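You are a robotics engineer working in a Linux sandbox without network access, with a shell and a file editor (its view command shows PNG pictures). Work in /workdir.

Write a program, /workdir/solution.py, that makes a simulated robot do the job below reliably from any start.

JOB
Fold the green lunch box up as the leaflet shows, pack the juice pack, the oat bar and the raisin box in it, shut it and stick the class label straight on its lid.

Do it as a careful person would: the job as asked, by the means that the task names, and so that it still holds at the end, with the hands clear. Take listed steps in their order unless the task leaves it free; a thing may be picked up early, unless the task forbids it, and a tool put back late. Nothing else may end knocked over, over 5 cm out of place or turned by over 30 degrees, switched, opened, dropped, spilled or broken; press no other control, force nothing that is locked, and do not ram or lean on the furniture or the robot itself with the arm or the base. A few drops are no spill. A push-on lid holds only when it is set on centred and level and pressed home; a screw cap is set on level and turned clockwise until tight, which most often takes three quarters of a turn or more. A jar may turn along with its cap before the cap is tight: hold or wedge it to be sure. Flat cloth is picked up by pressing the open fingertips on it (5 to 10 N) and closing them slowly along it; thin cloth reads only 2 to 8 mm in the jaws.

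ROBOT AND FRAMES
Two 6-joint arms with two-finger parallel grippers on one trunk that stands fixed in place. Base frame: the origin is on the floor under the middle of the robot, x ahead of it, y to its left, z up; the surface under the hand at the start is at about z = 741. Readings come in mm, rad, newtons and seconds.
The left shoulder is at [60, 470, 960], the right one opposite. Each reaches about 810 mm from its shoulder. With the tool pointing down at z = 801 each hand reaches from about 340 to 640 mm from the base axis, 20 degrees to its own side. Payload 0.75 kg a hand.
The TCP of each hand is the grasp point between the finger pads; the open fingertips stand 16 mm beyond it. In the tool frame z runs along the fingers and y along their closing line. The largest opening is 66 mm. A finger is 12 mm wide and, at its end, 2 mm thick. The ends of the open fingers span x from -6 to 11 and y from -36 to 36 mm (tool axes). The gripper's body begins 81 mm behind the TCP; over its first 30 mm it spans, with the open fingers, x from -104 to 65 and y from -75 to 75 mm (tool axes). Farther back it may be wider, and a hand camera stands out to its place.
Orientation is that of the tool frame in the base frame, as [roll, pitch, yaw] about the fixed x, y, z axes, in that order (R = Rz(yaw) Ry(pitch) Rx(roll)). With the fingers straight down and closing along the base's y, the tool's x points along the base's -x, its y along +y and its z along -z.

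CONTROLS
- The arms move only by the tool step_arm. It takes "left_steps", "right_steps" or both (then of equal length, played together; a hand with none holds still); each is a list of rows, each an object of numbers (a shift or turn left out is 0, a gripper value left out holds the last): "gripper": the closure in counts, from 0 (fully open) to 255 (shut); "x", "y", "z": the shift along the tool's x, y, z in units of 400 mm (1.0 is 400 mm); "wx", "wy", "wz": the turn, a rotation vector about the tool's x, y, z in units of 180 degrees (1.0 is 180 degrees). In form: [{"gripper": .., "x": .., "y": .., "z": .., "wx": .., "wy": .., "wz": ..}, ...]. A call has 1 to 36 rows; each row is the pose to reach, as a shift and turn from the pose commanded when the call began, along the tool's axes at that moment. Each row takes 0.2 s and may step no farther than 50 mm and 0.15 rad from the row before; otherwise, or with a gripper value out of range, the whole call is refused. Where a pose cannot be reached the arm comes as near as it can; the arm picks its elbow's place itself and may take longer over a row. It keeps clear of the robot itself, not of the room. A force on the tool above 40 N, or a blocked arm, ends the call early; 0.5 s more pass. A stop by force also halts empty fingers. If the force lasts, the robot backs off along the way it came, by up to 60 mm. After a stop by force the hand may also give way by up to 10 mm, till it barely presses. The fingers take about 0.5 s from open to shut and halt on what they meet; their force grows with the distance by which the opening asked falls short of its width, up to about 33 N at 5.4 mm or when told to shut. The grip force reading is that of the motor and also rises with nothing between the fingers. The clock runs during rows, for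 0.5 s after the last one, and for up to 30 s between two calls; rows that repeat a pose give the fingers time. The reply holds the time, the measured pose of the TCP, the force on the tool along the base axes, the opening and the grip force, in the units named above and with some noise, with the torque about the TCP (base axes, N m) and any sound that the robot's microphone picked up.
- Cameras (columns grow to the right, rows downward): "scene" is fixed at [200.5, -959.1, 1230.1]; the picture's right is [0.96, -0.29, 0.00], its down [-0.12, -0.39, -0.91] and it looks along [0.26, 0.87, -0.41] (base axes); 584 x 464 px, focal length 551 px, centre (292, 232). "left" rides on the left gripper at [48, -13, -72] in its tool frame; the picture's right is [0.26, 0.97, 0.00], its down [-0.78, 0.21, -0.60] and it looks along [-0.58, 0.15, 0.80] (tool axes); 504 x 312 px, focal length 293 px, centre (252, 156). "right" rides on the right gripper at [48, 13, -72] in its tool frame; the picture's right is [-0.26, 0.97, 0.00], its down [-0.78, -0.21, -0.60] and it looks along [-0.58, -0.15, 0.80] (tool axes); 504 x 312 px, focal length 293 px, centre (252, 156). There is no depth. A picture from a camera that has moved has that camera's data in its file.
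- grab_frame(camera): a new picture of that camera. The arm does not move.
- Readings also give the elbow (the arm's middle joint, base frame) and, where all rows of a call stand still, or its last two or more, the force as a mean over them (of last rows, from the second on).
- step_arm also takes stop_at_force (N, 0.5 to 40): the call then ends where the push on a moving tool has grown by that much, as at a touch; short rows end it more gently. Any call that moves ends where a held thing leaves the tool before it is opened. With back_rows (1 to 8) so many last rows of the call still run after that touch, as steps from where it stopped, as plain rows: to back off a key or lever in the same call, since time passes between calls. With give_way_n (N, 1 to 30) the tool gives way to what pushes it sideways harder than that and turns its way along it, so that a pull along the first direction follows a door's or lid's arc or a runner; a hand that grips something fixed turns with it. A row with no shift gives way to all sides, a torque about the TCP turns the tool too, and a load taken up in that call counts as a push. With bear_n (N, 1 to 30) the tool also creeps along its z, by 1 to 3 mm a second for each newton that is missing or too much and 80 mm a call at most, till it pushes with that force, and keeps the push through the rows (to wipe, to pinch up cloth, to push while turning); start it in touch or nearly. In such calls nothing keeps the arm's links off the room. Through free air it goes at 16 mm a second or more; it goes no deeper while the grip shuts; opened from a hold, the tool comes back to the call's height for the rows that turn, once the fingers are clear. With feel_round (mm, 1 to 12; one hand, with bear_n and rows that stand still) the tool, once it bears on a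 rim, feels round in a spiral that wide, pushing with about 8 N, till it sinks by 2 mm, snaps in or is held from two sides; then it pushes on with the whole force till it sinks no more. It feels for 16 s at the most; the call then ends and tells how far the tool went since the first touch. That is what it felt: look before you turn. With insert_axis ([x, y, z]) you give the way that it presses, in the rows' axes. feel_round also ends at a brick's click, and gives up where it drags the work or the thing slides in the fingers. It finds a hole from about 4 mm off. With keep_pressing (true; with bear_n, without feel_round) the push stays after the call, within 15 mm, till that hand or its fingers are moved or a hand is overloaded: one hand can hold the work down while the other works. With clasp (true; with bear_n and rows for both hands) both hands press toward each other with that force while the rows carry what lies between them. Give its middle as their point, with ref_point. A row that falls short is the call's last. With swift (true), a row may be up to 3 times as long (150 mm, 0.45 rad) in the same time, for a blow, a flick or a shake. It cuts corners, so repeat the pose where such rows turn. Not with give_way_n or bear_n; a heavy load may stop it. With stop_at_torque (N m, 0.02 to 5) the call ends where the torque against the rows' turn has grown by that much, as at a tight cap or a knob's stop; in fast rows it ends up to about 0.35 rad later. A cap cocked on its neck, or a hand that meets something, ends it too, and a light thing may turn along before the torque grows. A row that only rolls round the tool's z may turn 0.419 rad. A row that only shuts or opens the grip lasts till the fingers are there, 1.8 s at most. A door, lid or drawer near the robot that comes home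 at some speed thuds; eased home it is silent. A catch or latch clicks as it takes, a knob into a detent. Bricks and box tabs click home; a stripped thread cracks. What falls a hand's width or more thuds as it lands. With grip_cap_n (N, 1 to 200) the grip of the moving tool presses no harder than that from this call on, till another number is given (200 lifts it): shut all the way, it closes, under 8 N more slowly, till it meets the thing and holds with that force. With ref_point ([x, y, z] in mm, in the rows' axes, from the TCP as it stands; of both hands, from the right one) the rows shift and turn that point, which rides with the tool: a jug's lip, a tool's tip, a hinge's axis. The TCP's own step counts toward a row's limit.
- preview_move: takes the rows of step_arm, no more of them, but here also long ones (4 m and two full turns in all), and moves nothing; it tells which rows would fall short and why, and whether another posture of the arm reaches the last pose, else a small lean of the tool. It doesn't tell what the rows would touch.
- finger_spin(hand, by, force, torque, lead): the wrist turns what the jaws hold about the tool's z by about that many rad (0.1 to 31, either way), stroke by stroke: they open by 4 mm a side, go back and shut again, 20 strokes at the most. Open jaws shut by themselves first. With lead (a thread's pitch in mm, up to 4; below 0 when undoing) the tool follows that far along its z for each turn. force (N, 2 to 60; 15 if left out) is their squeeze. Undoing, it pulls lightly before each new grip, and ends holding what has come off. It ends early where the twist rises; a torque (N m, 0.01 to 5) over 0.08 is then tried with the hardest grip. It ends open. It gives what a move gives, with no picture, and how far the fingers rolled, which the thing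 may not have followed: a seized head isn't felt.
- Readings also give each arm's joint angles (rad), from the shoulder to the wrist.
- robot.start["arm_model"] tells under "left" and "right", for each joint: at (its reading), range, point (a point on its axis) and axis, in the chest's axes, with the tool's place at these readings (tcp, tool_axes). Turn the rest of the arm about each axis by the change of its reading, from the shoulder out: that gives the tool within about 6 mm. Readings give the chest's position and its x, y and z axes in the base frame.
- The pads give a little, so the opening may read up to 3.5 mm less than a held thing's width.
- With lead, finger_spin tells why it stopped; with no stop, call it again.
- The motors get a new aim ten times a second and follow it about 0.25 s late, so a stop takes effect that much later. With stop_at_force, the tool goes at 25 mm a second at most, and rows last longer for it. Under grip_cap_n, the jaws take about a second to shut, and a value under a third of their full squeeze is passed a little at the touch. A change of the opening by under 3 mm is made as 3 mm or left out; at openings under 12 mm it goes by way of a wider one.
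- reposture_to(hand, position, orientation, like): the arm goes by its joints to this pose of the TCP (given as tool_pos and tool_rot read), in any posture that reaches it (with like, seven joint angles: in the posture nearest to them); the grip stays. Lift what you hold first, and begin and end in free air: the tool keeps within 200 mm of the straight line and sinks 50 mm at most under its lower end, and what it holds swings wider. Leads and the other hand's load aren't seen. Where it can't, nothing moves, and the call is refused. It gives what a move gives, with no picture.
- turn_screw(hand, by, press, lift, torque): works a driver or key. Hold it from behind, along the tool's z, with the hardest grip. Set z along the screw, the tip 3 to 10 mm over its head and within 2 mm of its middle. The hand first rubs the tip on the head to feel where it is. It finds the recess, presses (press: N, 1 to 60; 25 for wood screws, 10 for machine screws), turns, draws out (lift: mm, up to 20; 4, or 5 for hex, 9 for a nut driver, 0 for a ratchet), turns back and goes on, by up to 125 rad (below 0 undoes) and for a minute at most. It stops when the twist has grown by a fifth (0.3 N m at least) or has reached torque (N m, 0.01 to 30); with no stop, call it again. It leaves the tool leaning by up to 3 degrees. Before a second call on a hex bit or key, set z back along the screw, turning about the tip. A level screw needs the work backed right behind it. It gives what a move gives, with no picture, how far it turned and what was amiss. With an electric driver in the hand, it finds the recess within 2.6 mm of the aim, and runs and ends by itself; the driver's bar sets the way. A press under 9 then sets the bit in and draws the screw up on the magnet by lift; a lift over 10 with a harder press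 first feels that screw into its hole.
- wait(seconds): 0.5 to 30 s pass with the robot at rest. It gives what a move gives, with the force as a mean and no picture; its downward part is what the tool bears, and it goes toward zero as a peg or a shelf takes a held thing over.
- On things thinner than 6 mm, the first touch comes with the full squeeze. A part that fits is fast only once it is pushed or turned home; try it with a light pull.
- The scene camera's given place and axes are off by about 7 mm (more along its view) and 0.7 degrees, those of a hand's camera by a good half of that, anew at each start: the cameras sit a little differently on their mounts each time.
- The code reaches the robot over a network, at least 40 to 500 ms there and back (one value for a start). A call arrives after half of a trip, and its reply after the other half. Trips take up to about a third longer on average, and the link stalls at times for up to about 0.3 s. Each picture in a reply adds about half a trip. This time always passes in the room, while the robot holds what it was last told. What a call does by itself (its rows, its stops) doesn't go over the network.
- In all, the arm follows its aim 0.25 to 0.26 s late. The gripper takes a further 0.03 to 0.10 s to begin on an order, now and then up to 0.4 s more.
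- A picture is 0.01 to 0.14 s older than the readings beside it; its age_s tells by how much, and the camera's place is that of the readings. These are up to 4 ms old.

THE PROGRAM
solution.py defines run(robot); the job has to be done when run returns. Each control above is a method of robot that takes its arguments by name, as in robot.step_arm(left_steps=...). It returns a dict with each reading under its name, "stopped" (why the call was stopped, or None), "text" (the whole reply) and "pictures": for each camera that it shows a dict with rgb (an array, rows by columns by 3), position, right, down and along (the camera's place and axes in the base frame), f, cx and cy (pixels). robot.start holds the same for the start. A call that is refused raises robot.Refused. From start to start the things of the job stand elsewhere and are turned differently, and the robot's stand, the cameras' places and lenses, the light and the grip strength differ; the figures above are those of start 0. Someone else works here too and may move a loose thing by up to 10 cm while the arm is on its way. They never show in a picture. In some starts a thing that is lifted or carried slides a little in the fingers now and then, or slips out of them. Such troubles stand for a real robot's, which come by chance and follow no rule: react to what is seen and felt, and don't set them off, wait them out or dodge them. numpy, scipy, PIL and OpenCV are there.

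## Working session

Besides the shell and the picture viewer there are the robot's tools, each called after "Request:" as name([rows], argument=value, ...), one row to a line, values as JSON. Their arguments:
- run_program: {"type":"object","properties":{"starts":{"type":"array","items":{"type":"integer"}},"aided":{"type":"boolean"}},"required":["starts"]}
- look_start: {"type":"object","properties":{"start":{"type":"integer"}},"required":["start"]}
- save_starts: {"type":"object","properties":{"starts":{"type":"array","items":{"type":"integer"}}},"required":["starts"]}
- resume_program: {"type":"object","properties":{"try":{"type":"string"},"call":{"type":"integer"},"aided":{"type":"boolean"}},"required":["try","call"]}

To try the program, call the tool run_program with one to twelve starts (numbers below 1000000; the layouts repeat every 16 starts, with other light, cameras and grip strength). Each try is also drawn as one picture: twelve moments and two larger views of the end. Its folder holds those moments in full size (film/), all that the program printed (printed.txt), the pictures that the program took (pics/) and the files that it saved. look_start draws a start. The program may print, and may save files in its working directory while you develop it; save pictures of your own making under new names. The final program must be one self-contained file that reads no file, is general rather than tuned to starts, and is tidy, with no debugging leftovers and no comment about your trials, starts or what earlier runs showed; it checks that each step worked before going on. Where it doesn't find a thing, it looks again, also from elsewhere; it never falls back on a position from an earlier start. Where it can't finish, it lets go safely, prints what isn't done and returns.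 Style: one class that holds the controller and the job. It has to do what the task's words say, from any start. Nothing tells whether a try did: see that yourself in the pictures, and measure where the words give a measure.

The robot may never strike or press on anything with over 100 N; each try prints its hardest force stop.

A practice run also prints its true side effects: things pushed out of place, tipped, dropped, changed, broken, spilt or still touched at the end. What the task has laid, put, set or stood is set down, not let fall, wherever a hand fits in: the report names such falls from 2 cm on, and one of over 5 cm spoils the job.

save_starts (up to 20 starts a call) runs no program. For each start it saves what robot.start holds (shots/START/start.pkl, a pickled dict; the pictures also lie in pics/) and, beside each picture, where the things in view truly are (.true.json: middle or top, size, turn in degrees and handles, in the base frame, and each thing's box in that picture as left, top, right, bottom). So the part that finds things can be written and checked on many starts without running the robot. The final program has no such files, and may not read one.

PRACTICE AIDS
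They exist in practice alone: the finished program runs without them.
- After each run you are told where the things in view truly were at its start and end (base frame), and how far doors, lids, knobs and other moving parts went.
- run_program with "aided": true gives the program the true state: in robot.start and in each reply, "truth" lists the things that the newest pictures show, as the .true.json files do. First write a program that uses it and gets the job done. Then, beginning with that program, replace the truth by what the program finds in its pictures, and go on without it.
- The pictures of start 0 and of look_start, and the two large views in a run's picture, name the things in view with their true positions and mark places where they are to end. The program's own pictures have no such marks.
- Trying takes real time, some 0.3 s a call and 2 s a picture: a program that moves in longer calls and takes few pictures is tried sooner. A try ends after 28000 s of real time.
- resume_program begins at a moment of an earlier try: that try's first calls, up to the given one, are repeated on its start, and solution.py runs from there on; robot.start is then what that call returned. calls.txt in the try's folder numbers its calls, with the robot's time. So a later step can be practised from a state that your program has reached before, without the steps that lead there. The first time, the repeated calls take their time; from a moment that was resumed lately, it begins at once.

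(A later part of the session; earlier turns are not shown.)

View /tmp/m.png

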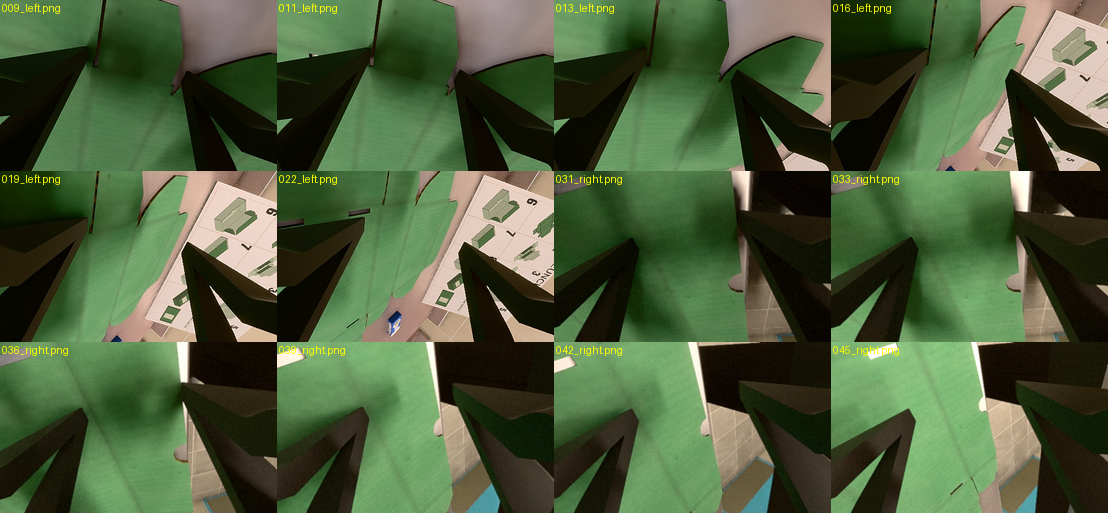

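```bash
cd /workdir; ls; ls dev runs; cat dev/lib0.py; cat dev/lib1.py; cat dev/show.sh dev/mont.py
```

```text
dev
pics
runs
shots
solution.py
start0
dev:
fit0.py
fit1.py
fit2.py
fr.py
fr2.py
fr3.py
hull.py
lib0.py
lib1.py
mont.py
show.sh

runs:
002_start11
003_start11
004_start11
005_start11
005_start8
006_start11
007_start11
008_start11
009_start11
010_start11
011_start11
012_start11
import numpy as np, cv2, pickle
from scipy.spatial.transform import Rotation as Rot
def rpy(r): return Rot.from_euler('xyz', r).as_matrix()
def rv(v): return Rot.from_rotvec(v).as_matrix()
def logR(R): return Rot.from_matrix(R).as_rotvec()
def rz(a): c,s=np.cos(a),np.sin(a); return np.array([[c,-s,0],[s,c,0],[0,0,1.]])
def ry(a): c,s=np.cos(a),np.sin(a); return np.array([[c,0,s],[0,1.,0],[-s,0,c]])
def rx(a): c,s=np.cos(a),np.sin(a); return np.array([[1.,0,0],[0,c,-s],[0,s,c]])
def Rz(a): return rz(np.radians(a))
def Ry(a): return ry(np.radians(a))
def Rx(a): return rx(np.radians(a))
def A(*a): return np.array(a,float)
DOWN=np.diag([-1.,1,-1])
np.set_printoptions(precision=1,suppress=True,linewidth=200)
L1,L2,L3,OFF=305.8,300.,199.8,0.1962
SH={'left':A(60.1,470,960.1),'right':A(60.1,-470,960.1)}
SG={'left':A(-1,1,1,-1,1,-1),'right':np.ones(6)}
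LO=A(-3.054,-1.815,0.035,-3.054,-1.833,-3.054); HI=A(3.054,1.2217,3.107,3.054,2.199,3.054)
def joints(L,h): return np.delete(np.array(L[h+'_joint angles']),2)*SG[h]
def fk(h,q):
    W=rz(q[0]); e=SH[h]+W@ry(q[1]+OFF)[:,2]*L1; F=W@ry(q[1]+q[2]); w=e+F[:,2]*L2
    R=F@rz(q[3])@ry(q[4])@rz(q[5]); return w+R[:,2]*L3,R
def wrap(a): return (a+np.pi)%(2*np.pi)-np.pi
def ik(h,p,R,near=None):
    w=p-R[:,2]*L3-SH[h]; q0=np.arctan2(w[1],w[0]); r=np.hypot(w[0],w[1]); d=np.linalg.norm(w)
    c=(d*d-L1*L1-L2*L2)/(2*L1*L2)
    if c>0.995: return None
    b=np.arccos(c); a=np.arctan2(r,w[2])-np.arctan2(L2*np.sin(b),L1+L2*c)
    M=(rz(q0)@ry(a+b)).T@R
    q4=np.arccos(np.clip(M[2,2],-1,1)); q3=np.arctan2(M[1,2],M[0,2]); q5=np.arctan2(M[2,1],-M[2,0])
    s=[A(q0,a-OFF,b+OFF,q3,q4,q5),A(q0,a-OFF,b+OFF,wrap(q3+np.pi),-q4,wrap(q5+np.pi))]
    q=s[0] if near is None else min(s,key=lambda q:np.abs(wrap(q-near)).sum())
    if np.any(q<LO) or np.any(q>HI): return None
    return q
class B:
    def __init__(s,robot):
        s.r=robot; s.last=robot.start; s.log=[]; s.truth={}
        s.cmd={h:s.meas(h) for h in ('left','right')}
        s.note(robot.start)
    def note(s,L):
        for t in L.get('truth') or []: s.truth[t['name'].replace('green lunch box ','')]=t
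    def meas(s,h): return np.array(s.last[h+'_tool_pos']),rpy(s.last[h+'_tool_rot'])
    def go(s,h,p,R=None,g=None,v=40,w=0.14,hold=0,quiet=False,**kw):
        return s.path(h,[(p,R)],g,v,w,hold,quiet,**kw)
    def path(s,h,ps,g=None,v=40,wv=0.14,hold=0,quiet=False,**kw):
        p0,R0=s.cmd[h]; P=[]
        for p,R in ps:
            p=np.array(p,float); R=R0 if R is None else R
            w=logR(R0.T@R)
            n=int(max(1,np.ceil(np.linalg.norm(p-p0)/v),np.ceil(np.linalg.norm(w)/wv)))
            P+=[(p0+(p-p0)*i/n,R0@rv(w*i/n)) for i in range(1,n+1)]
            p0,R0=p,R
        P+=[P[-1]]*hold
        q=joints(s.last,h)
        for p,R in P:
            q2=ik(h,p,R,q)
            if q2 is None or np.abs(q2-q).max()>1.5:
                print('UNREACHABLE',h,p,q,q2); return None
            q=q2
        while P:
            C,P=P[:36],P[36:]
            p0,R0=s.cmd[h]; rows=[]
            for p,R in C:
                r=dict(zip(('x','y','z','wx','wy','wz'),map(float,list(R0.T@(p-p0)/400)+list(logR(R0.T@R)/np.pi))))
                if g is not None: r['gripper']=g
                rows.append(r)
            L=s.last=s.r.step_arm(**{h+'_steps':rows},**kw)
            s.cmd[h]=(p,R)
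            if L['stopped']:
                if 'commanded pose is now' in L['stopped']: s.cmd[h]=s.meas(h)
                break
        extra=[l for l in L['text'].split('\n') if not l.startswith(('left_','right_','t:','chest','left joints','right joints'))]
        if not quiet or extra: print(h,'cmd',p,'err',s.meas(h)[0]-p,np.degrees(logR(s.meas(h)[1]@R.T)),'F',L[h+'_contact_force'],'w',L[h+'_gripper_width'],*extra)
        return L
    def snap(s,cam,tag=None):
        f=s.r.grab_frame(camera=cam); s.note(f)
        s.log.append(dict(cam=cam,tag=tag,pic=f['pictures'][cam],truth=f.get('truth'),L={k:v for k,v in s.last.items() if k not in('pictures','truth')}))
        return f
    def save(s): pickle.dump(s.log,open('log.pkl','wb'))
CAMP={'left':A(48,-13,-72),'right':A(48,13,-72)}
CAMZ={'left':A(-.58,.15,.8),'right':A(-.58,-.15,.8)}
import builtins
_out=open('out.txt','w')
def print(*a): builtins.print(*a,file=_out,flush=True)
def tool(z,y):
    z=A(*z);z/=np.linalg.norm(z);y=A(*y);y=y-z*(y@z);y/=np.linalg.norm(y);return np.c_[np.cross(y,z),y,z]
def lag(q,s):
    e=L1*np.sin(q[1]+OFF); f=L2*np.sin(q[1]+q[2]); g=(ry(q[1]+q[2])@rz(q[3])@ry(q[4])@rz(q[5])@A(-10,0,85))[0]
    t2=(.4*f+.75*(f+g))*.00981; t1=t2+2.11*e*.00981
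    return (s*A(2.3,3.5+1.5*abs(t1),7.5,3,4,3)-A(0,2.3*t1,2.2*t2,0,0,0))/1000
def G(w): return float(np.clip(255*(1-w/66),0,255))
class C(B):
    dq={'left':np.radians([-0.75,0.22,-0.06,2.96,0.52,-1.52]),'right':np.radians([-0.08,-0.4,0.19,0.02,0.74,1.28])}
    def true(s,h): return fk(h,ik(h,*s.meas(h),joints(s.last,h))+s.dq[h])
    def frame(s,c,yaw): s.cb=A(*c); s.Rb=Rz(yaw)
    aim={};fr={};wid={'left':66,'right':66}
    def sync(s,h,p,R=DOWN):
        s.last=s.r.reposture_to(hand=h,position=list(map(float,p)),orientation=list(map(float,Rot.from_matrix(R).as_euler('xyz'))))
        s.cmd[h]=(A(*p),R); s.aim[h]=s.true(h); s.fr[h]=np.zeros(6); print('sync',s.meas(h)[0]-p,joints(s.last,h))
    def tips(s,h,ps,side=0,v=40,wv=.11,hold=0,w=None,g=None,**kw):
        # ps: (p,R[,width]) of the pad tip of finger `side` in the frame
        off=lambda w:A(2.5,side*w/2,16)
        p0,R0=s.aim[h]; w0=s.wid[h]; q=ik(h,p0,R0,joints(s.last,h)); p0=p0+R0@off(w0); P=[]
        for e in ps:
            p,R=s.cb+s.Rb@A(*e[0]),s.Rb@e[1]; w1=e[2] if len(e)>2 else w0 if w is None else w
            om=logR(R0.T@R); n=int(max(1,np.ceil(np.linalg.norm(p-p0)/min(v,32)),np.ceil(np.linalg.norm(om)/wv)))
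            for i in range(1,n+1):
                Ri=R0@rv(om*i/n); wi=w0+(w1-w0)*i/n; pi=p0+(p-p0)*i/n-Ri@off(wi); q2=ik(h,pi,Ri,q)
                if q2 is None or abs(q2-q).max()>1.2: raise RuntimeError(f'unreachable {pi} {q} {q2}')
                s.fr[h]=np.clip(s.fr[h]+(q2-q)/.001,-1,1); q=q2
                P.append((*fk(h,q-s.dq[h]+lag(q,s.fr[h])),wi))
            p0,R0,w0=p,R,w1
        s.aim[h]=(pi,Ri); s.wid[h]=w0; P+=[P[-1]]*hold
        while P:
            Cc,P=P[:36],P[36:]; p0,R0=s.cmd[h]
            rows=[dict(zip(('x','y','z','wx','wy','wz','gripper'),map(float,[*(R0.T@(p-p0)/400),*(logR(R0.T@R)/np.pi),G(wi if g is None else g)]))) for p,R,wi in Cc]
            L=s.last=s.r.step_arm(**{h+'_steps':rows},**kw); s.cmd[h]=Cc[-1][:2]
            if L['stopped']:
                if 'commanded pose is now' in L['stopped']: s.cmd[h]=s.meas(h); s.aim[h]=s.true(h)
                break
        extra=[l for l in L['text'].split('\n') if not l.startswith(('left_','right_','t:','chest','left joints','right joints'))]
        p,R=s.true(h); s.tip=s.Rb.T@(p+R@off(w0)-s.cb)
        print(h[0],L['t'],'aim',A(*ps[-1][0]),'err',s.tip-ps[-1][0],'F',(s.Rb.T@L[h+'_contact_force']).round(),'w',L[h+'_gripper_width'],L[h+'_gripper_force'],*extra)
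        return L
    def state(s,*cams):
        T={}
        for c in cams or ('scene',):
            for t in s.snap(c)['truth']: T[t['name'].replace('green lunch box ','')]=t
        b=T.get('green lunch box')
        print('   BOX',b and '%s %s %s'%(s.Rb.T@(A(*b['centre'])-s.cb),b['yaw'],b['tilt']),' '.join('%s=%.1f'%(''.join(w[0] for w in n.split()),t['now']) for n,t in sorted(T.items()) if t.get('now')))
        return T
#!/bin/bash
# show.sh pattern n cols scale
cd /workdir; R=$(ls -dt runs/* | head -1); cat $R/out.txt 2>/dev/null | tail -${5:-80}; python3 dev/mont.py /tmp/m.png ${3:-4} ${4:-0.6} 0 $(ls $R/pics/*.png | grep -E "$1" | tail -${2:-8})
import sys
from PIL import Image, ImageDraw
# usage: mont.py out cols scale rot files...
out,cols,sc,rot=sys.argv[1],int(sys.argv[2]),float(sys.argv[3]),int(sys.argv[4])
ims=[]
for f in sys.argv[5:]:
    im=Image.open(f).convert('RGB').rotate(rot,expand=True)
    im=im.resize((int(im.width*sc),int(im.height*sc)),Image.LANCZOS)
    ImageDraw.Draw(im).text((2,2),f.split('/')[-1],fill=(255,255,0))
    ims.append(im)
w=max(i.width for i in ims);h=max(i.height for i in ims)
W=Image.new('RGB',(w*min(cols,len(ims)),h*((len(ims)+cols-1)//cols)))
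for k,i in enumerate(ims): W.paste(i,(w*(k%cols),h*(k//cols)))
W.save(out)
```

```bash
cd /workdir; tail -60 solution.py; cat shots/5/pics/000_scene.true.json | head -c 5000
```

```text
    dq={'left':np.radians([-0.75,0.22,-0.06,2.96,0.52,-1.52]),'right':np.radians([-0.08,-0.4,0.19,0.02,0.74,1.28])}
    def true(s,h): return fk(h,ik(h,*s.meas(h),joints(s.last,h))+s.dq[h])
    def frame(s,c,yaw): s.cb=A(*c); s.Rb=Rz(yaw)
    aim={};fr={};wid={'left':66,'right':66}
    def sync(s,h,p,R=DOWN):
        s.last=s.r.reposture_to(hand=h,position=list(map(float,p)),orientation=list(map(float,Rot.from_matrix(R).as_euler('xyz'))))
        s.cmd[h]=(A(*p),R); s.aim[h]=s.true(h); s.fr[h]=np.zeros(6); print('sync',s.meas(h)[0]-p,joints(s.last,h))
    def tips(s,h,ps,side=0,v=40,wv=.11,hold=0,w=None,g=None,**kw):
        # ps: (p,R[,width]) of the pad tip of finger `side` in the frame
        off=lambda w:A(2.5,side*w/2,16)
        p0,R0=s.aim[h]; w0=s.wid[h]; q=ik(h,p0,R0,joints(s.last,h)); p0=p0+R0@off(w0); P=[]
        for e in ps:
            p,R=s.cb+s.Rb@A(*e[0]),s.Rb@e[1]; w1=e[2] if len(e)>2 else w0 if w is None else w
            om=logR(R0.T@R); n=int(max(1,np.ceil(np.linalg.norm(p-p0)/min(v,32)),np.ceil(np.linalg.norm(om)/wv)))
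            for i in range(1,n+1):
                Ri=R0@rv(om*i/n); wi=w0+(w1-w0)*i/n; pi=p0+(p-p0)*i/n-Ri@off(wi); q2=ik(h,pi,Ri,q)
                if q2 is None or abs(q2-q).max()>1.2: raise RuntimeError(f'unreachable {pi} {q} {q2}')
                s.fr[h]=np.clip(s.fr[h]+(q2-q)/.001,-1,1); q=q2
                P.append((*fk(h,q-s.dq[h]+lag(q,s.fr[h])),wi))
            p0,R0,w0=p,R,w1
        s.aim[h]=(pi,Ri); s.wid[h]=w0; P+=[P[-1]]*hold
        while P:
            Cc,P=P[:36],P[36:]; p0,R0=s.cmd[h]
            rows=[dict(zip(('x','y','z','wx','wy','wz','gripper'),map(float,[*(R0.T@(p-p0)/400),*(logR(R0.T@R)/np.pi),G(wi if g is None else g)]))) for p,R,wi in Cc]
            L=s.last=s.r.step_arm(**{h+'_steps':rows},**kw); s.cmd[h]=Cc[-1][:2]
            if L['stopped']:
                if 'commanded pose is now' in L['stopped']: s.cmd[h]=s.meas(h); s.aim[h]=s.true(h)
                break
        extra=[l for l in L['text'].split('\n') if not l.startswith(('left_','right_','t:','chest','left joints','right joints'))]
        p,R=s.true(h); s.tip=s.Rb.T@(p+R@off(w0)-s.cb)
        print(h[0],L['t'],'aim',A(*ps[-1][0]),'err',s.tip-ps[-1][0],'F',(s.Rb.T@L[h+'_contact_force']).round(),'w',L[h+'_gripper_width'],L[h+'_gripper_force'],*extra)
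        return L
    def state(s,*cams):
        T={}
        for c in cams or ('scene',):
            for t in s.snap(c)['truth']: T[t['name'].replace('green lunch box ','')]=t
        b=T.get('green lunch box')
        print('   BOX',b and '%s %s %s'%(s.Rb.T@(A(*b['centre'])-s.cb),b['yaw'],b['tilt']),' '.join('%s=%.1f'%(''.join(w[0] for w in n.split()),t['now']) for n,t in sorted(T.items()) if t.get('now')))
        return T
def pinch(b,h,a,out,L,flip,top,obs):
    out=A(*out);Z=A(0,0,1);ax=np.cross(out,Z);sd=-flip
    T=lambda t:rv(ax*np.radians(t))@tool(-Z,out*flip)
    b.tips(h,[(a+70*Z,T(-2.2),66)],side=sd)
    b.tips(h,[(a+8*Z,T(-2.2))],side=sd,v=8)
    b.tips(h,[(a+3*Z,T(-2.2))],side=sd,v=2); e=(b.tip-a)*[1,1,0]; a=a-e
    b.tips(h,[(a-6*Z,T(-2.2))],side=sd,v=2); b.state(h)
    b.tips(h,[(a-6*Z,T(-2.2),L)],side=sd,hold=2,g=L-2.5); b.state(h)
    for f0,f1 in ((0,.3),(.3,1)):
        b.tips(h,[(a-6*Z+out*2*f,T(-2.2+f*top),L-2.5-5*f) for f in np.linspace(f0,f1,6)[1:]],side=sd); b.state(h,obs)
    b.tips(h,[(a+5*Z,T(top),66)],side=sd,hold=2); b.state(h,obs)
    b.tips(h,[(a+5*Z-T(top)[:,2]*60,T(top),66)],side=sd); b.state(h,obs)
def run(robot):
    b=C(robot); b.frame([376.8,-28.1,734.5],-81.1)
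    b.sync('right',[300,-350,1000]); b.sync('left',[330,300,1000])
    try:
        pinch(b,'left',A(-107,47.5,2.5),[0,1,0],62.5,1,52,'scene')
        b.tips('left',[([-260,-60,200],Rz(81)@DOWN)])
        t=b.state()['green lunch box']; b.frame([*t['centre'][:2],734.5],t['yaw'])
        pinch(b,'right',A(50,-50,2.5),[0,-1,0],62.7,1,42,'scene')
    finally: b.save()
{"time_s": 0.0, "things": [{"name": "green lunch box", "centre": [324.0, 430.0, 745.0], "size": [196.0, 108.0, 3.0], "yaw": -39.0, "tilt": 0, "foot_top_z": [744.0, 747.0], "box": [220, 273, 344, 346]}, {"name": "juice pack", "centre": [641.0, 294.0, 759.0], "size": [45.0, 78.0, 30.0], "yaw": 80.0, "tilt": 0, "foot_top_z": [744.0, 774.0], "box": [447, 368, 529, 432]}, {"name": "green lunch box inside", "top": [326.0, 434.0, 747.0], "size": [152.0, 81.0], "yaw": -39.0}, {"name": "oat bar", "centre": [676.0, 435.0, 752.0], "size": [32.0, 84.0, 17.0], "yaw": -83.0, "tilt": 0, "foot_top_z": [744.0, 761.0], "box": [492, 332, 563, 363]}, {"name": "raisin box", "centre": [539.0, 672.0, 753.0], "size": [42.0, 60.0, 18.0], "yaw": -116.0, "tilt": 0, "foot_top_z": [744.0, 762.0], "box": [428, 249, 471, 275]}, {"name": "class label", "centre": [126.0, 790.0, 819.0], "size": [60.0, 80.0, 0.0], "yaw": -24.0, "tilt": 0, "foot_top_z": [818.0, 820.0], "box": [236, 174, 283, 189]}, {"name": "green lunch box back wall", "centre": [376.0, 495.0, 745.0], "moves": "turns", "axis": [0.77, -0.64, 0.0], "pivot": [358.0, 472.0, 745.0], "now": -0.0, "shut_open": [90.0, 0.0], "box": [282, 267, 377, 325]}, {"name": "green lunch box front wall", "centre": [271.0, 367.0, 745.0], "moves": "turns", "axis": [-0.77, 0.64, 0.0], "pivot": [289.0, 389.0, 745.0], "now": 0.0, "shut_open": [90.0, 0.0], "box": [187, 288, 275, 357]}, {"name": "green lunch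 box right outer wall", "centre": [422.0, 349.0, 745.0], "moves": "turns", "axis": [-0.64, -0.77, 0.0], "pivot": [399.0, 368.0, 745.0], "now": -0.0, "shut_open": [90.0, 0.0], "box": [276, 326, 369, 368]}, {"name": "green lunch box right back ear", "centre": [467.0, 418.0, 745.0], "handles": [[479.0, 404.0, 745.0]], "moves": "turns", "axis": [-0.64, -0.77, 0.0], "pivot": [450.0, 435.0, 745.0], "now": 0.0, "shut_open": [90.0, 0.0], "box": [345, 315, 387, 341]}, {"name": "green lunch box right wall top", "centre": [447.0, 329.0, 745.0], "moves": "turns", "axis": [-0.64, -0.77, 0.0], "pivot": [444.0, 331.0, 745.0], "now": 0.0, "shut_open": [90.0, 0.0], "box": [299, 345, 368, 370]}, {"name": "green lunch box lid", "centre": [428.0, 557.0, 745.0], "moves": "turns", "axis": [0.77, -0.64, 0.0], "pivot": [395.0, 517.0, 745.0], "now": -0.0, "shut_open": [90.0, 0.0], "box": [315, 257, 429, 313]}, {"name": "green lunch box right front ear", "centre": [363.0, 292.0, 745.0], "handles": [[380.0, 283.0, 745.0]], "moves": "turns", "axis": [-0.64, -0.77, 0.0], "pivot": [344.0, 306.0, 745.0], "now": -0.0, "shut_open": [90.0, 0.0], "box": [237, 344, 289, 372]}, {"name": "green lunch box left outer wall", "centre": [225.0, 511.0, 745.0], "moves": "turns", "axis": [0.64, 0.77, 0.0], "pivot": [248.0, 493.0, 745.0], "now": -0.0, "shut_open": [90.0, 0.0], "box": [207, 261, 280, 288]}, {"name": "green lunch box left back ear", "centre": [284.0, 569.0, 745.0], "handles": [[267.0, 577.0, 745.0]], "moves": "turns", "axis": [0.64, 0.77, 0.0], "pivot": [303.0, 555.0, 745.0], "now": 0.0, "shut_open": [90.0, 0.0], "box": [271, 259, 310, 274]}, {"name": "green lunch box right lid wing", "centre": [512.0, 489.0, 745.0], "handles": [[534.0, 485.0, 745.0]], "moves": "turns", "axis": [-0.64, -0.77, 0.0], "pivot":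 [494.0, 501.0, 745.0], "now": 0.0, "shut_open": [90.0, 0.0], "box": [375, 298, 438, 321]}]}
```

View /workdir/start0/pics/000_scene.png

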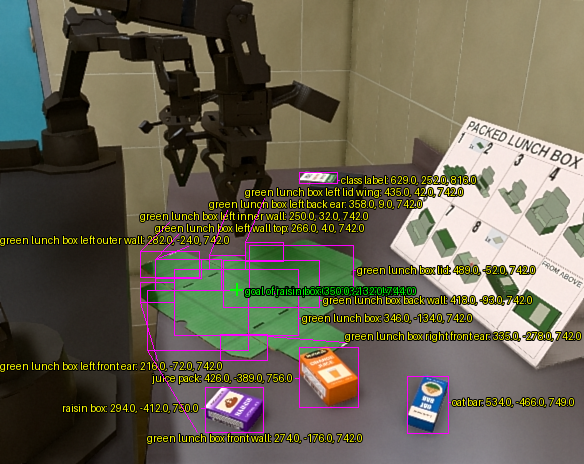

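```bash
cd /workdir; python3 dev/mont.py /tmp/m.png 4 0.8 0 $(for i in 0 1 2 3 4 5 6 7 8 9 10 11 12 13 14 15; do echo shots/$i/pics/000_scene.png; done); cat dev/fit0.py dev/fit1.py dev/fit2.py
```

```text
import sys; sys.path.insert(0,'/workdir/dev')
from lib0 import *
from scipy.ndimage import map_coordinates
half=[(0,-101),(5.5,-102.5),(9.5,-106.5),(11,-112),(98,-112),(98,-110),(124,-110),(146,-96),(146,-61),(141,-56),(98,-56),(98,-54),(159,-54),(159,-49),(221,-49),(221,49),(159,49),(159,54),(98,54),(98,56),(141,56),(146,61),(146,96),(124,110),(98,110),(98,112),(90,112),(90,115),(102,120),(113,128),(123,139),(131,151),(138,165),(138,194),(90,212),(90,219),(84,219),(84,255),(80,266),(68,272),(0,272)]
half=np.array(half,float)
slot=np.array([(89,17),(89,39),(95,39),(95,17)],float)
def polys(half,slot):
    P=[np.r_[half,(half*[-1,1])[::-1][1:-1]]]
    for sx in (1,-1):
        for sy in (1,-1): P.append((slot*[sx,sy])[::sx*sy])
    return P
def samples(P,step=4):
    X=[];N=[]
    for p in P:
        for a,b in zip(p,np.roll(p,-1,0)):
            l=np.linalg.norm(b-a)
            if l<4.5: continue
            n=int(max(1,l//step)); t=(b-a)/l
            for f in (np.arange(n)+.5)/n: X.append(a+(b-a)*f);N.append([t[1],-t[0]])
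    return np.c_[X,np.zeros(len(X))],np.c_[N,np.zeros(len(X))]
def green(rgb):
    f=cv2.GaussianBlur(rgb.astype(np.float32),(0,0),0.6)
    return (f[...,1]-np.maximum(f[...,0],f[...,2]))/(f[...,1]+25), f[...,1]-np.maximum(f[...,0],f[...,2])
def proj(p,Rc,c,X):
    Y=(X-c)@Rc; return Y[:,:2]/np.maximum(Y[:,2:],1)*p['f']+[p['cx']-.5,p['cy']-.5],Y[:,2]
def match(p,G,occ,Rc,c,X,N,rad):
    u,z=proj(p,Rc,c,X); T=np.cross([0,0,1],N); t=proj(p,Rc,c,X+T*.1)[0]-u; t/=np.linalg.norm(t,axis=1)[:,None]+1e-12
    n=np.c_[t[:,1],-t[:,0]]; n*=np.sign(((proj(p,Rc,c,X+N*.1)[0]-u)*n).sum(1))[:,None]
    s=np.arange(-rad-2,rad+2.01,.5); U=u[:,None]+n[:,None]*s[None,:,None]
    g=map_coordinates(G,[U[...,1],U[...,0]],order=1,cval=np.nan); o=map_coordinates(occ,[U[...,1],U[...,0]],order=0,cval=1)
    th=0.12
    cr=(g[:,:-1]>th)&(g[:,1:]<=th)&(o[:,1:]==0)
    with np.errstate(all='ignore'): pos=s[:-1]+.5*(g[:,:-1]-th)/(g[:,:-1]-g[:,1:])
    d=np.where(cr,np.abs(pos),1e9); k=d.argmin(1); i=np.arange(len(X)); ok=(d[i,k]<rad)&(z>30)
    return ok,u+n*np.nan_to_num(pos[i,k])[:,None],n
def fitpose(p,occ,Rc,c,X,N,rads=(30,24,16,10,6,4,3,2,2)):
    G=green(p['rgb'])[0]; x=np.zeros(6); R0,c0=Rc,c
    for rad in rads:
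        ok,m,n=match(p,G,occ,Rc,c,X,N,rad)
        f=lambda x:((proj(p,rv(x[:3])@R0,c0+x[3:],X[ok])[0]-m[ok])*n[ok]).sum(1)
        for it in range(4):
            r=f(x);J=np.array([(f(x+e*1e-5)-r)/1e-5 for e in np.eye(6)]).T
            sg=rad/4; w=1/(1+(r/sg)**2)/sg**2/5; Pr=np.diag([1/.06**2]*3+[1/10.**2]*3)
            H=J.T@(J*w[:,None])+Pr; x-=np.linalg.solve(H,J.T@(w*r)+Pr@x)
        Rc,c=rv(x[:3])@R0,c0+x[3:]
    return Rc,c,x,ok,m,n,f(x),H
if __name__=='__main__':
    log=pickle.load(open('/workdir/runs/003_start11/log.pkl','rb'))
    X,N=samples(polys(half,slot)); Rb=Rz(-81.1);cb=A(376.6,-27.9,737)
    out=[]
    for h in ('left','right'):
        E=[e for e in log if e['cam']==h and e['tag'] is None]
        occ=(np.percentile([e['pic']['rgb'][...,1] for e in E],70,axis=0)<60).astype(np.uint8); occ=cv2.dilate(occ,np.ones((7,7)))
        for e in E:
            p=e['pic'];Rc=Rb.T@np.array([p['right'],p['down'],p['along']]).T;c=Rb.T@(p['position']-cb)
            R2,c2,x,ok,m,n,r,H=fitpose(p,occ,Rc,c,X,N)
            tip=Rb.T@(A(*e['L'][h+'_tool_pos'])-cb); d=c2+rv(x[:3])@(tip-c)-tip
            print(h,ok.sum(),'%.2f'%np.median(abs(r)),np.degrees(Rb@x[:3]),Rb@x[3:],'tcp',Rb@d)
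            out.append((e,R2,c2,occ))
    pickle.dump(out,open('/tmp/poses.pkl','wb'))
    S=np.array([[1/3.,0,-5],[0,-1/3.,280],[0,0,1]]);acc=0;W=0
    for e,R2,c2,occ in out:
        p=e['pic'];K=np.array([[p['f'],0,p['cx']-.5],[0,p['f'],p['cy']-.5],[0,0,1]])
        for mx in (1,-1):
            H=K@R2.T@np.c_[[mx,0,0],[0,1,0],-c2]@S
            im=cv2.warpPerspective(p['rgb'],H,(700,1200),flags=cv2.WARP_INVERSE_MAP|cv2.INTER_CUBIC).astype(float)
            w=cv2.warpPerspective(1.-occ,H,(700,1200),flags=cv2.WARP_INVERSE_MAP)
            yy,xx=np.mgrid[:1200,:700];z=H[2,0]*xx+H[2,1]*yy+H[2,2];w=(w>.99)*(z>0)/z**4
            acc=acc+im*w[...,None];W=W+w
    im=(acc/(W[...,None]+1e-30)).astype(np.uint8)
    for P in polys(half,slot):
        for q in P: cv2.circle(im,(int((q[0]+5)*3),int((280-q[1])*3)),2,(255,0,0),-1)
    cv2.imwrite('/tmp/m.png',im[...,::-1])
import sys; sys.path.insert(0,'/workdir/dev')
from fit0 import *
from scipy.optimize import least_squares
np.set_printoptions(precision=2)
half=np.array([(0,-101),(5.5,-102.5),(9.5,-106.5),(11,-112.2),(96.5,-112.2),(96.5,-110.3),(120,-109),(146,-96),(146,-61.5),(141,-56.5),(96.5,-57),(96.5,-55.5),(158.5,-54),(158.5,-50.5),(221,-49),(221,49),(158.5,50.5),(158.5,54),(96.5,55.5),(96.5,57),(141,56.5),(146,61.5),(146,96),(120,109),(96.5,110.3),(96.5,113.5),(88.5,113.5),(88.5,115.5),(102,119.5),(113,127.5),(123,138.5),(137,160),(137,193.5),(88.5,212),(88.5,219),(83.7,219),(83.7,254),(78.5,266.5),(66,272),(0,272)])
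slot=np.array([(89.5,17),(89.5,39),(95.5,39),(95.5,17)],float)
out=pickle.load(open('/tmp/poses.pkl','rb'))
def match2(p,occ,Rc,c,X,N):
    u,z=proj(p,Rc,c,X); T=np.cross([0,0,1],N); t=proj(p,Rc,c,X+T*.1)[0]-u; t/=np.linalg.norm(t,axis=1)[:,None]+1e-12
    n=np.c_[t[:,1],-t[:,0]]; n*=np.sign(((proj(p,Rc,c,X+N*.1)[0]-u)*n).sum(1))[:,None]
    G=green(p['rgb'])[1]
    s=np.arange(-5,5.01,.25); U=u[:,None]+n[:,None]*s[None,:,None]
    g=map_coordinates(G,[U[...,1],U[...,0]],order=1,cval=0); o=map_coordinates(occ,[U[...,1],U[...,0]],order=0,cval=1)
    a=g[:,:6].mean(1); b=np.maximum(g[:,-6:].mean(1),-.1*a); ok=(o.max(1)==0)&(a>15)&(b<.1*a)&(z>30)
    pos=-5.125+.25*np.clip((g-b[:,None])/(a-b+1e-6)[:,None],0,1).sum(1)
    return ok&(abs(pos)<3),u+n*pos[:,None],n
def samp(half,slot,cnt=None):
    X=[];N=[];C=[];k=0
    for p in polys(half,slot):
        for a,b in zip(p,np.roll(p,-1,0)):
            l=np.linalg.norm(b-a); n=cnt[k] if cnt else (0 if l<7.5 else int(l//4)); C.append(n);k+=1;t=(b-a)/l
            for f in (np.arange(n)+1)/(n+1): X.append(a+(b-a)*f);N.append([t[1],-t[0]])
    return np.c_[X,np.zeros(len(X))],np.c_[N,np.zeros(len(X))],C
X,N,C=samp(half,slot)
v0=np.r_[half.ravel(),slot.ravel()];nv=len(v0)
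un=lambda v:(v[:-8].reshape(-1,2),v[-8:].reshape(-1,2))
dX=np.array([samp(*un(v0+e),C)[0]-X for e in np.eye(nv)])
v=v0.copy();fs={'left':0.,'right':0.}
out=[list(o) for o in out]
for it in range(5):
    X=samp(*un(v),C)[0]; HH=np.eye(nv+2)*4;gg=np.r_[(v-v0)*4,0,0];HH[0,0]=HH[nv-10,nv-10]=1e9;HH[-1,-1]=HH[-2,-2]=.001;rs=[]
    for o in out:
        e,R,c,occ=o[:4];p=dict(e['pic']);p['f']+=fs[e['cam']]
        ok,m,n=match2(p,occ,R,c,X,N)
        for k in range(3):
            f=lambda x,X=X,p=p:((proj(p,rv(x[:3])@R,c+x[3:],X[ok])[0]-m[ok])*n[ok]).sum(1)
            z=np.zeros(6);r=f(z);J=np.array([(f(d*1e-5)-r)/1e-5 for d in np.eye(6)]).T;w=1/(1+(r/.4)**2)/.3**2
            H=J.T@(J*w[:,None]);x=-np.linalg.solve(H,J.T@(w*r))
            if k<2: R,c=rv(x[:3])@R,c+x[3:]
        o[1:3]=R,c; o[4:]=[H]; rs+=list(r)
        Jf=f(z,X,dict(p,f=p['f']+1))-r
        Jv=np.array([(f(z,X+d*.01)-r)/.01 for d in dX]+[Jf*(e['cam']=='left'),Jf*(e['cam']=='right')]).T
        Jv=Jv-J@np.linalg.solve(H,J.T@(Jv*w[:,None]));HH+=Jv.T@(Jv*w[:,None]);gg+=Jv.T@(w*r)
    d=-np.linalg.solve(HH,gg);v+=d[:-2];fs['left']+=d[-2];fs['right']+=d[-1];print(np.median(np.abs(rs)),fs)
print([tuple(map(float,a)) for a in un(v)[0].round(1)],un(v)[1].round(1).tolist())
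pickle.dump(out,open('/tmp/poses2.pkl','wb'))
import sys; sys.path.insert(0,'/workdir/dev')
from lib0 import *
from scipy.optimize import least_squares
np.set_printoptions(precision=2)
out=pickle.load(open('/tmp/poses2.pkl','rb'))
Rb=Rz(-81.1);cb=A(376.6,-27.9,737)
def chain(h,q):
    W=rz(q[0]); e=SH[h]+W@ry(q[1]+OFF)[:,2]*L1; F=W@ry(q[1]+q[2]); w=e+F[:,2]*L2
    G=F@rz(q[3]);R=G@ry(q[4])@rz(q[5]); t=w+R[:,2]*L3
    ax=np.array([[0,0,1],W[:,1],W[:,1],F[:,2],G[:,1],R[:,2]]);pt=np.array([SH[h],SH[h],e,e,w,w])
    ms=[(.8,SH[h]*.3+e*.7,1),(.8,(e+w)/2,2),(.75,w+R@A(-10,0,85),5)]
    tau=np.array([sum(np.cross(c-pt[j],[0,0,-9.81*m])@ax[j] for m,c,k in ms if k>=j) for j in range(6)])/1000
    return ax,pt,tau
for h in ('left','right'):
    D=[]
    for e,R,c,occ,H in out:
        if e['cam']!=h: continue
        p=e['pic'];L=e['L'];Rc=np.array([p['right'],p['down'],p['along']]).T
        D.append((chain(h,joints(L,h)),Rc,p['position'],rpy(L[h+'_tool_rot']),A(*L[h+'_tool_pos']),R,c,np.linalg.cholesky(H).T))
    print(D[0][3].T@D[0][1]*100,D[0][3].T@(D[0][2]-D[0][4]))
    for mode in (0,1,2):
        def res(x,show=False):
            r=[];T=[]
            for (ax,pt,tau),Rc,pc,Rt,pt_,R,c,S in D:
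                dq=np.radians(x[:6]+x[12:18]*tau*(mode>0)+x[18:24]*np.tanh(tau/.03)*(mode>1))
                R1=rv(Rt@np.radians(x[6:9]))@Rc;c1=pc+Rt@x[9:12]
                for j in range(5,-1,-1):
                    Q=rv(ax[j]*dq[j]);R1=Q@R1;c1=pt[j]+Q@(c1-pt[j])
                d=np.r_[logR(Rb.T@R1@R.T),Rb.T@(c1-cb-x[24:27])-c];r+=list(S@d/3)
                T.append(np.r_[np.degrees(d[:3]),d[3:]+np.cross(d[:3],R[:,2]*150)])
            if show: print('  rms',np.std(T,0))
            return np.r_[r,x/np.r_[[2]*6,[.4]*3,[3]*3,[1]*6,[.5]*6,[.5]*3]]
        s=least_squares(res,np.zeros(27));x=s.x
        print(h,mode,'cost %.0f'%s.cost,'off',x[:6],'cam',x[6:12],'k',x[12:18],'b',x[18:24],x[24:]);res(x,1)
```

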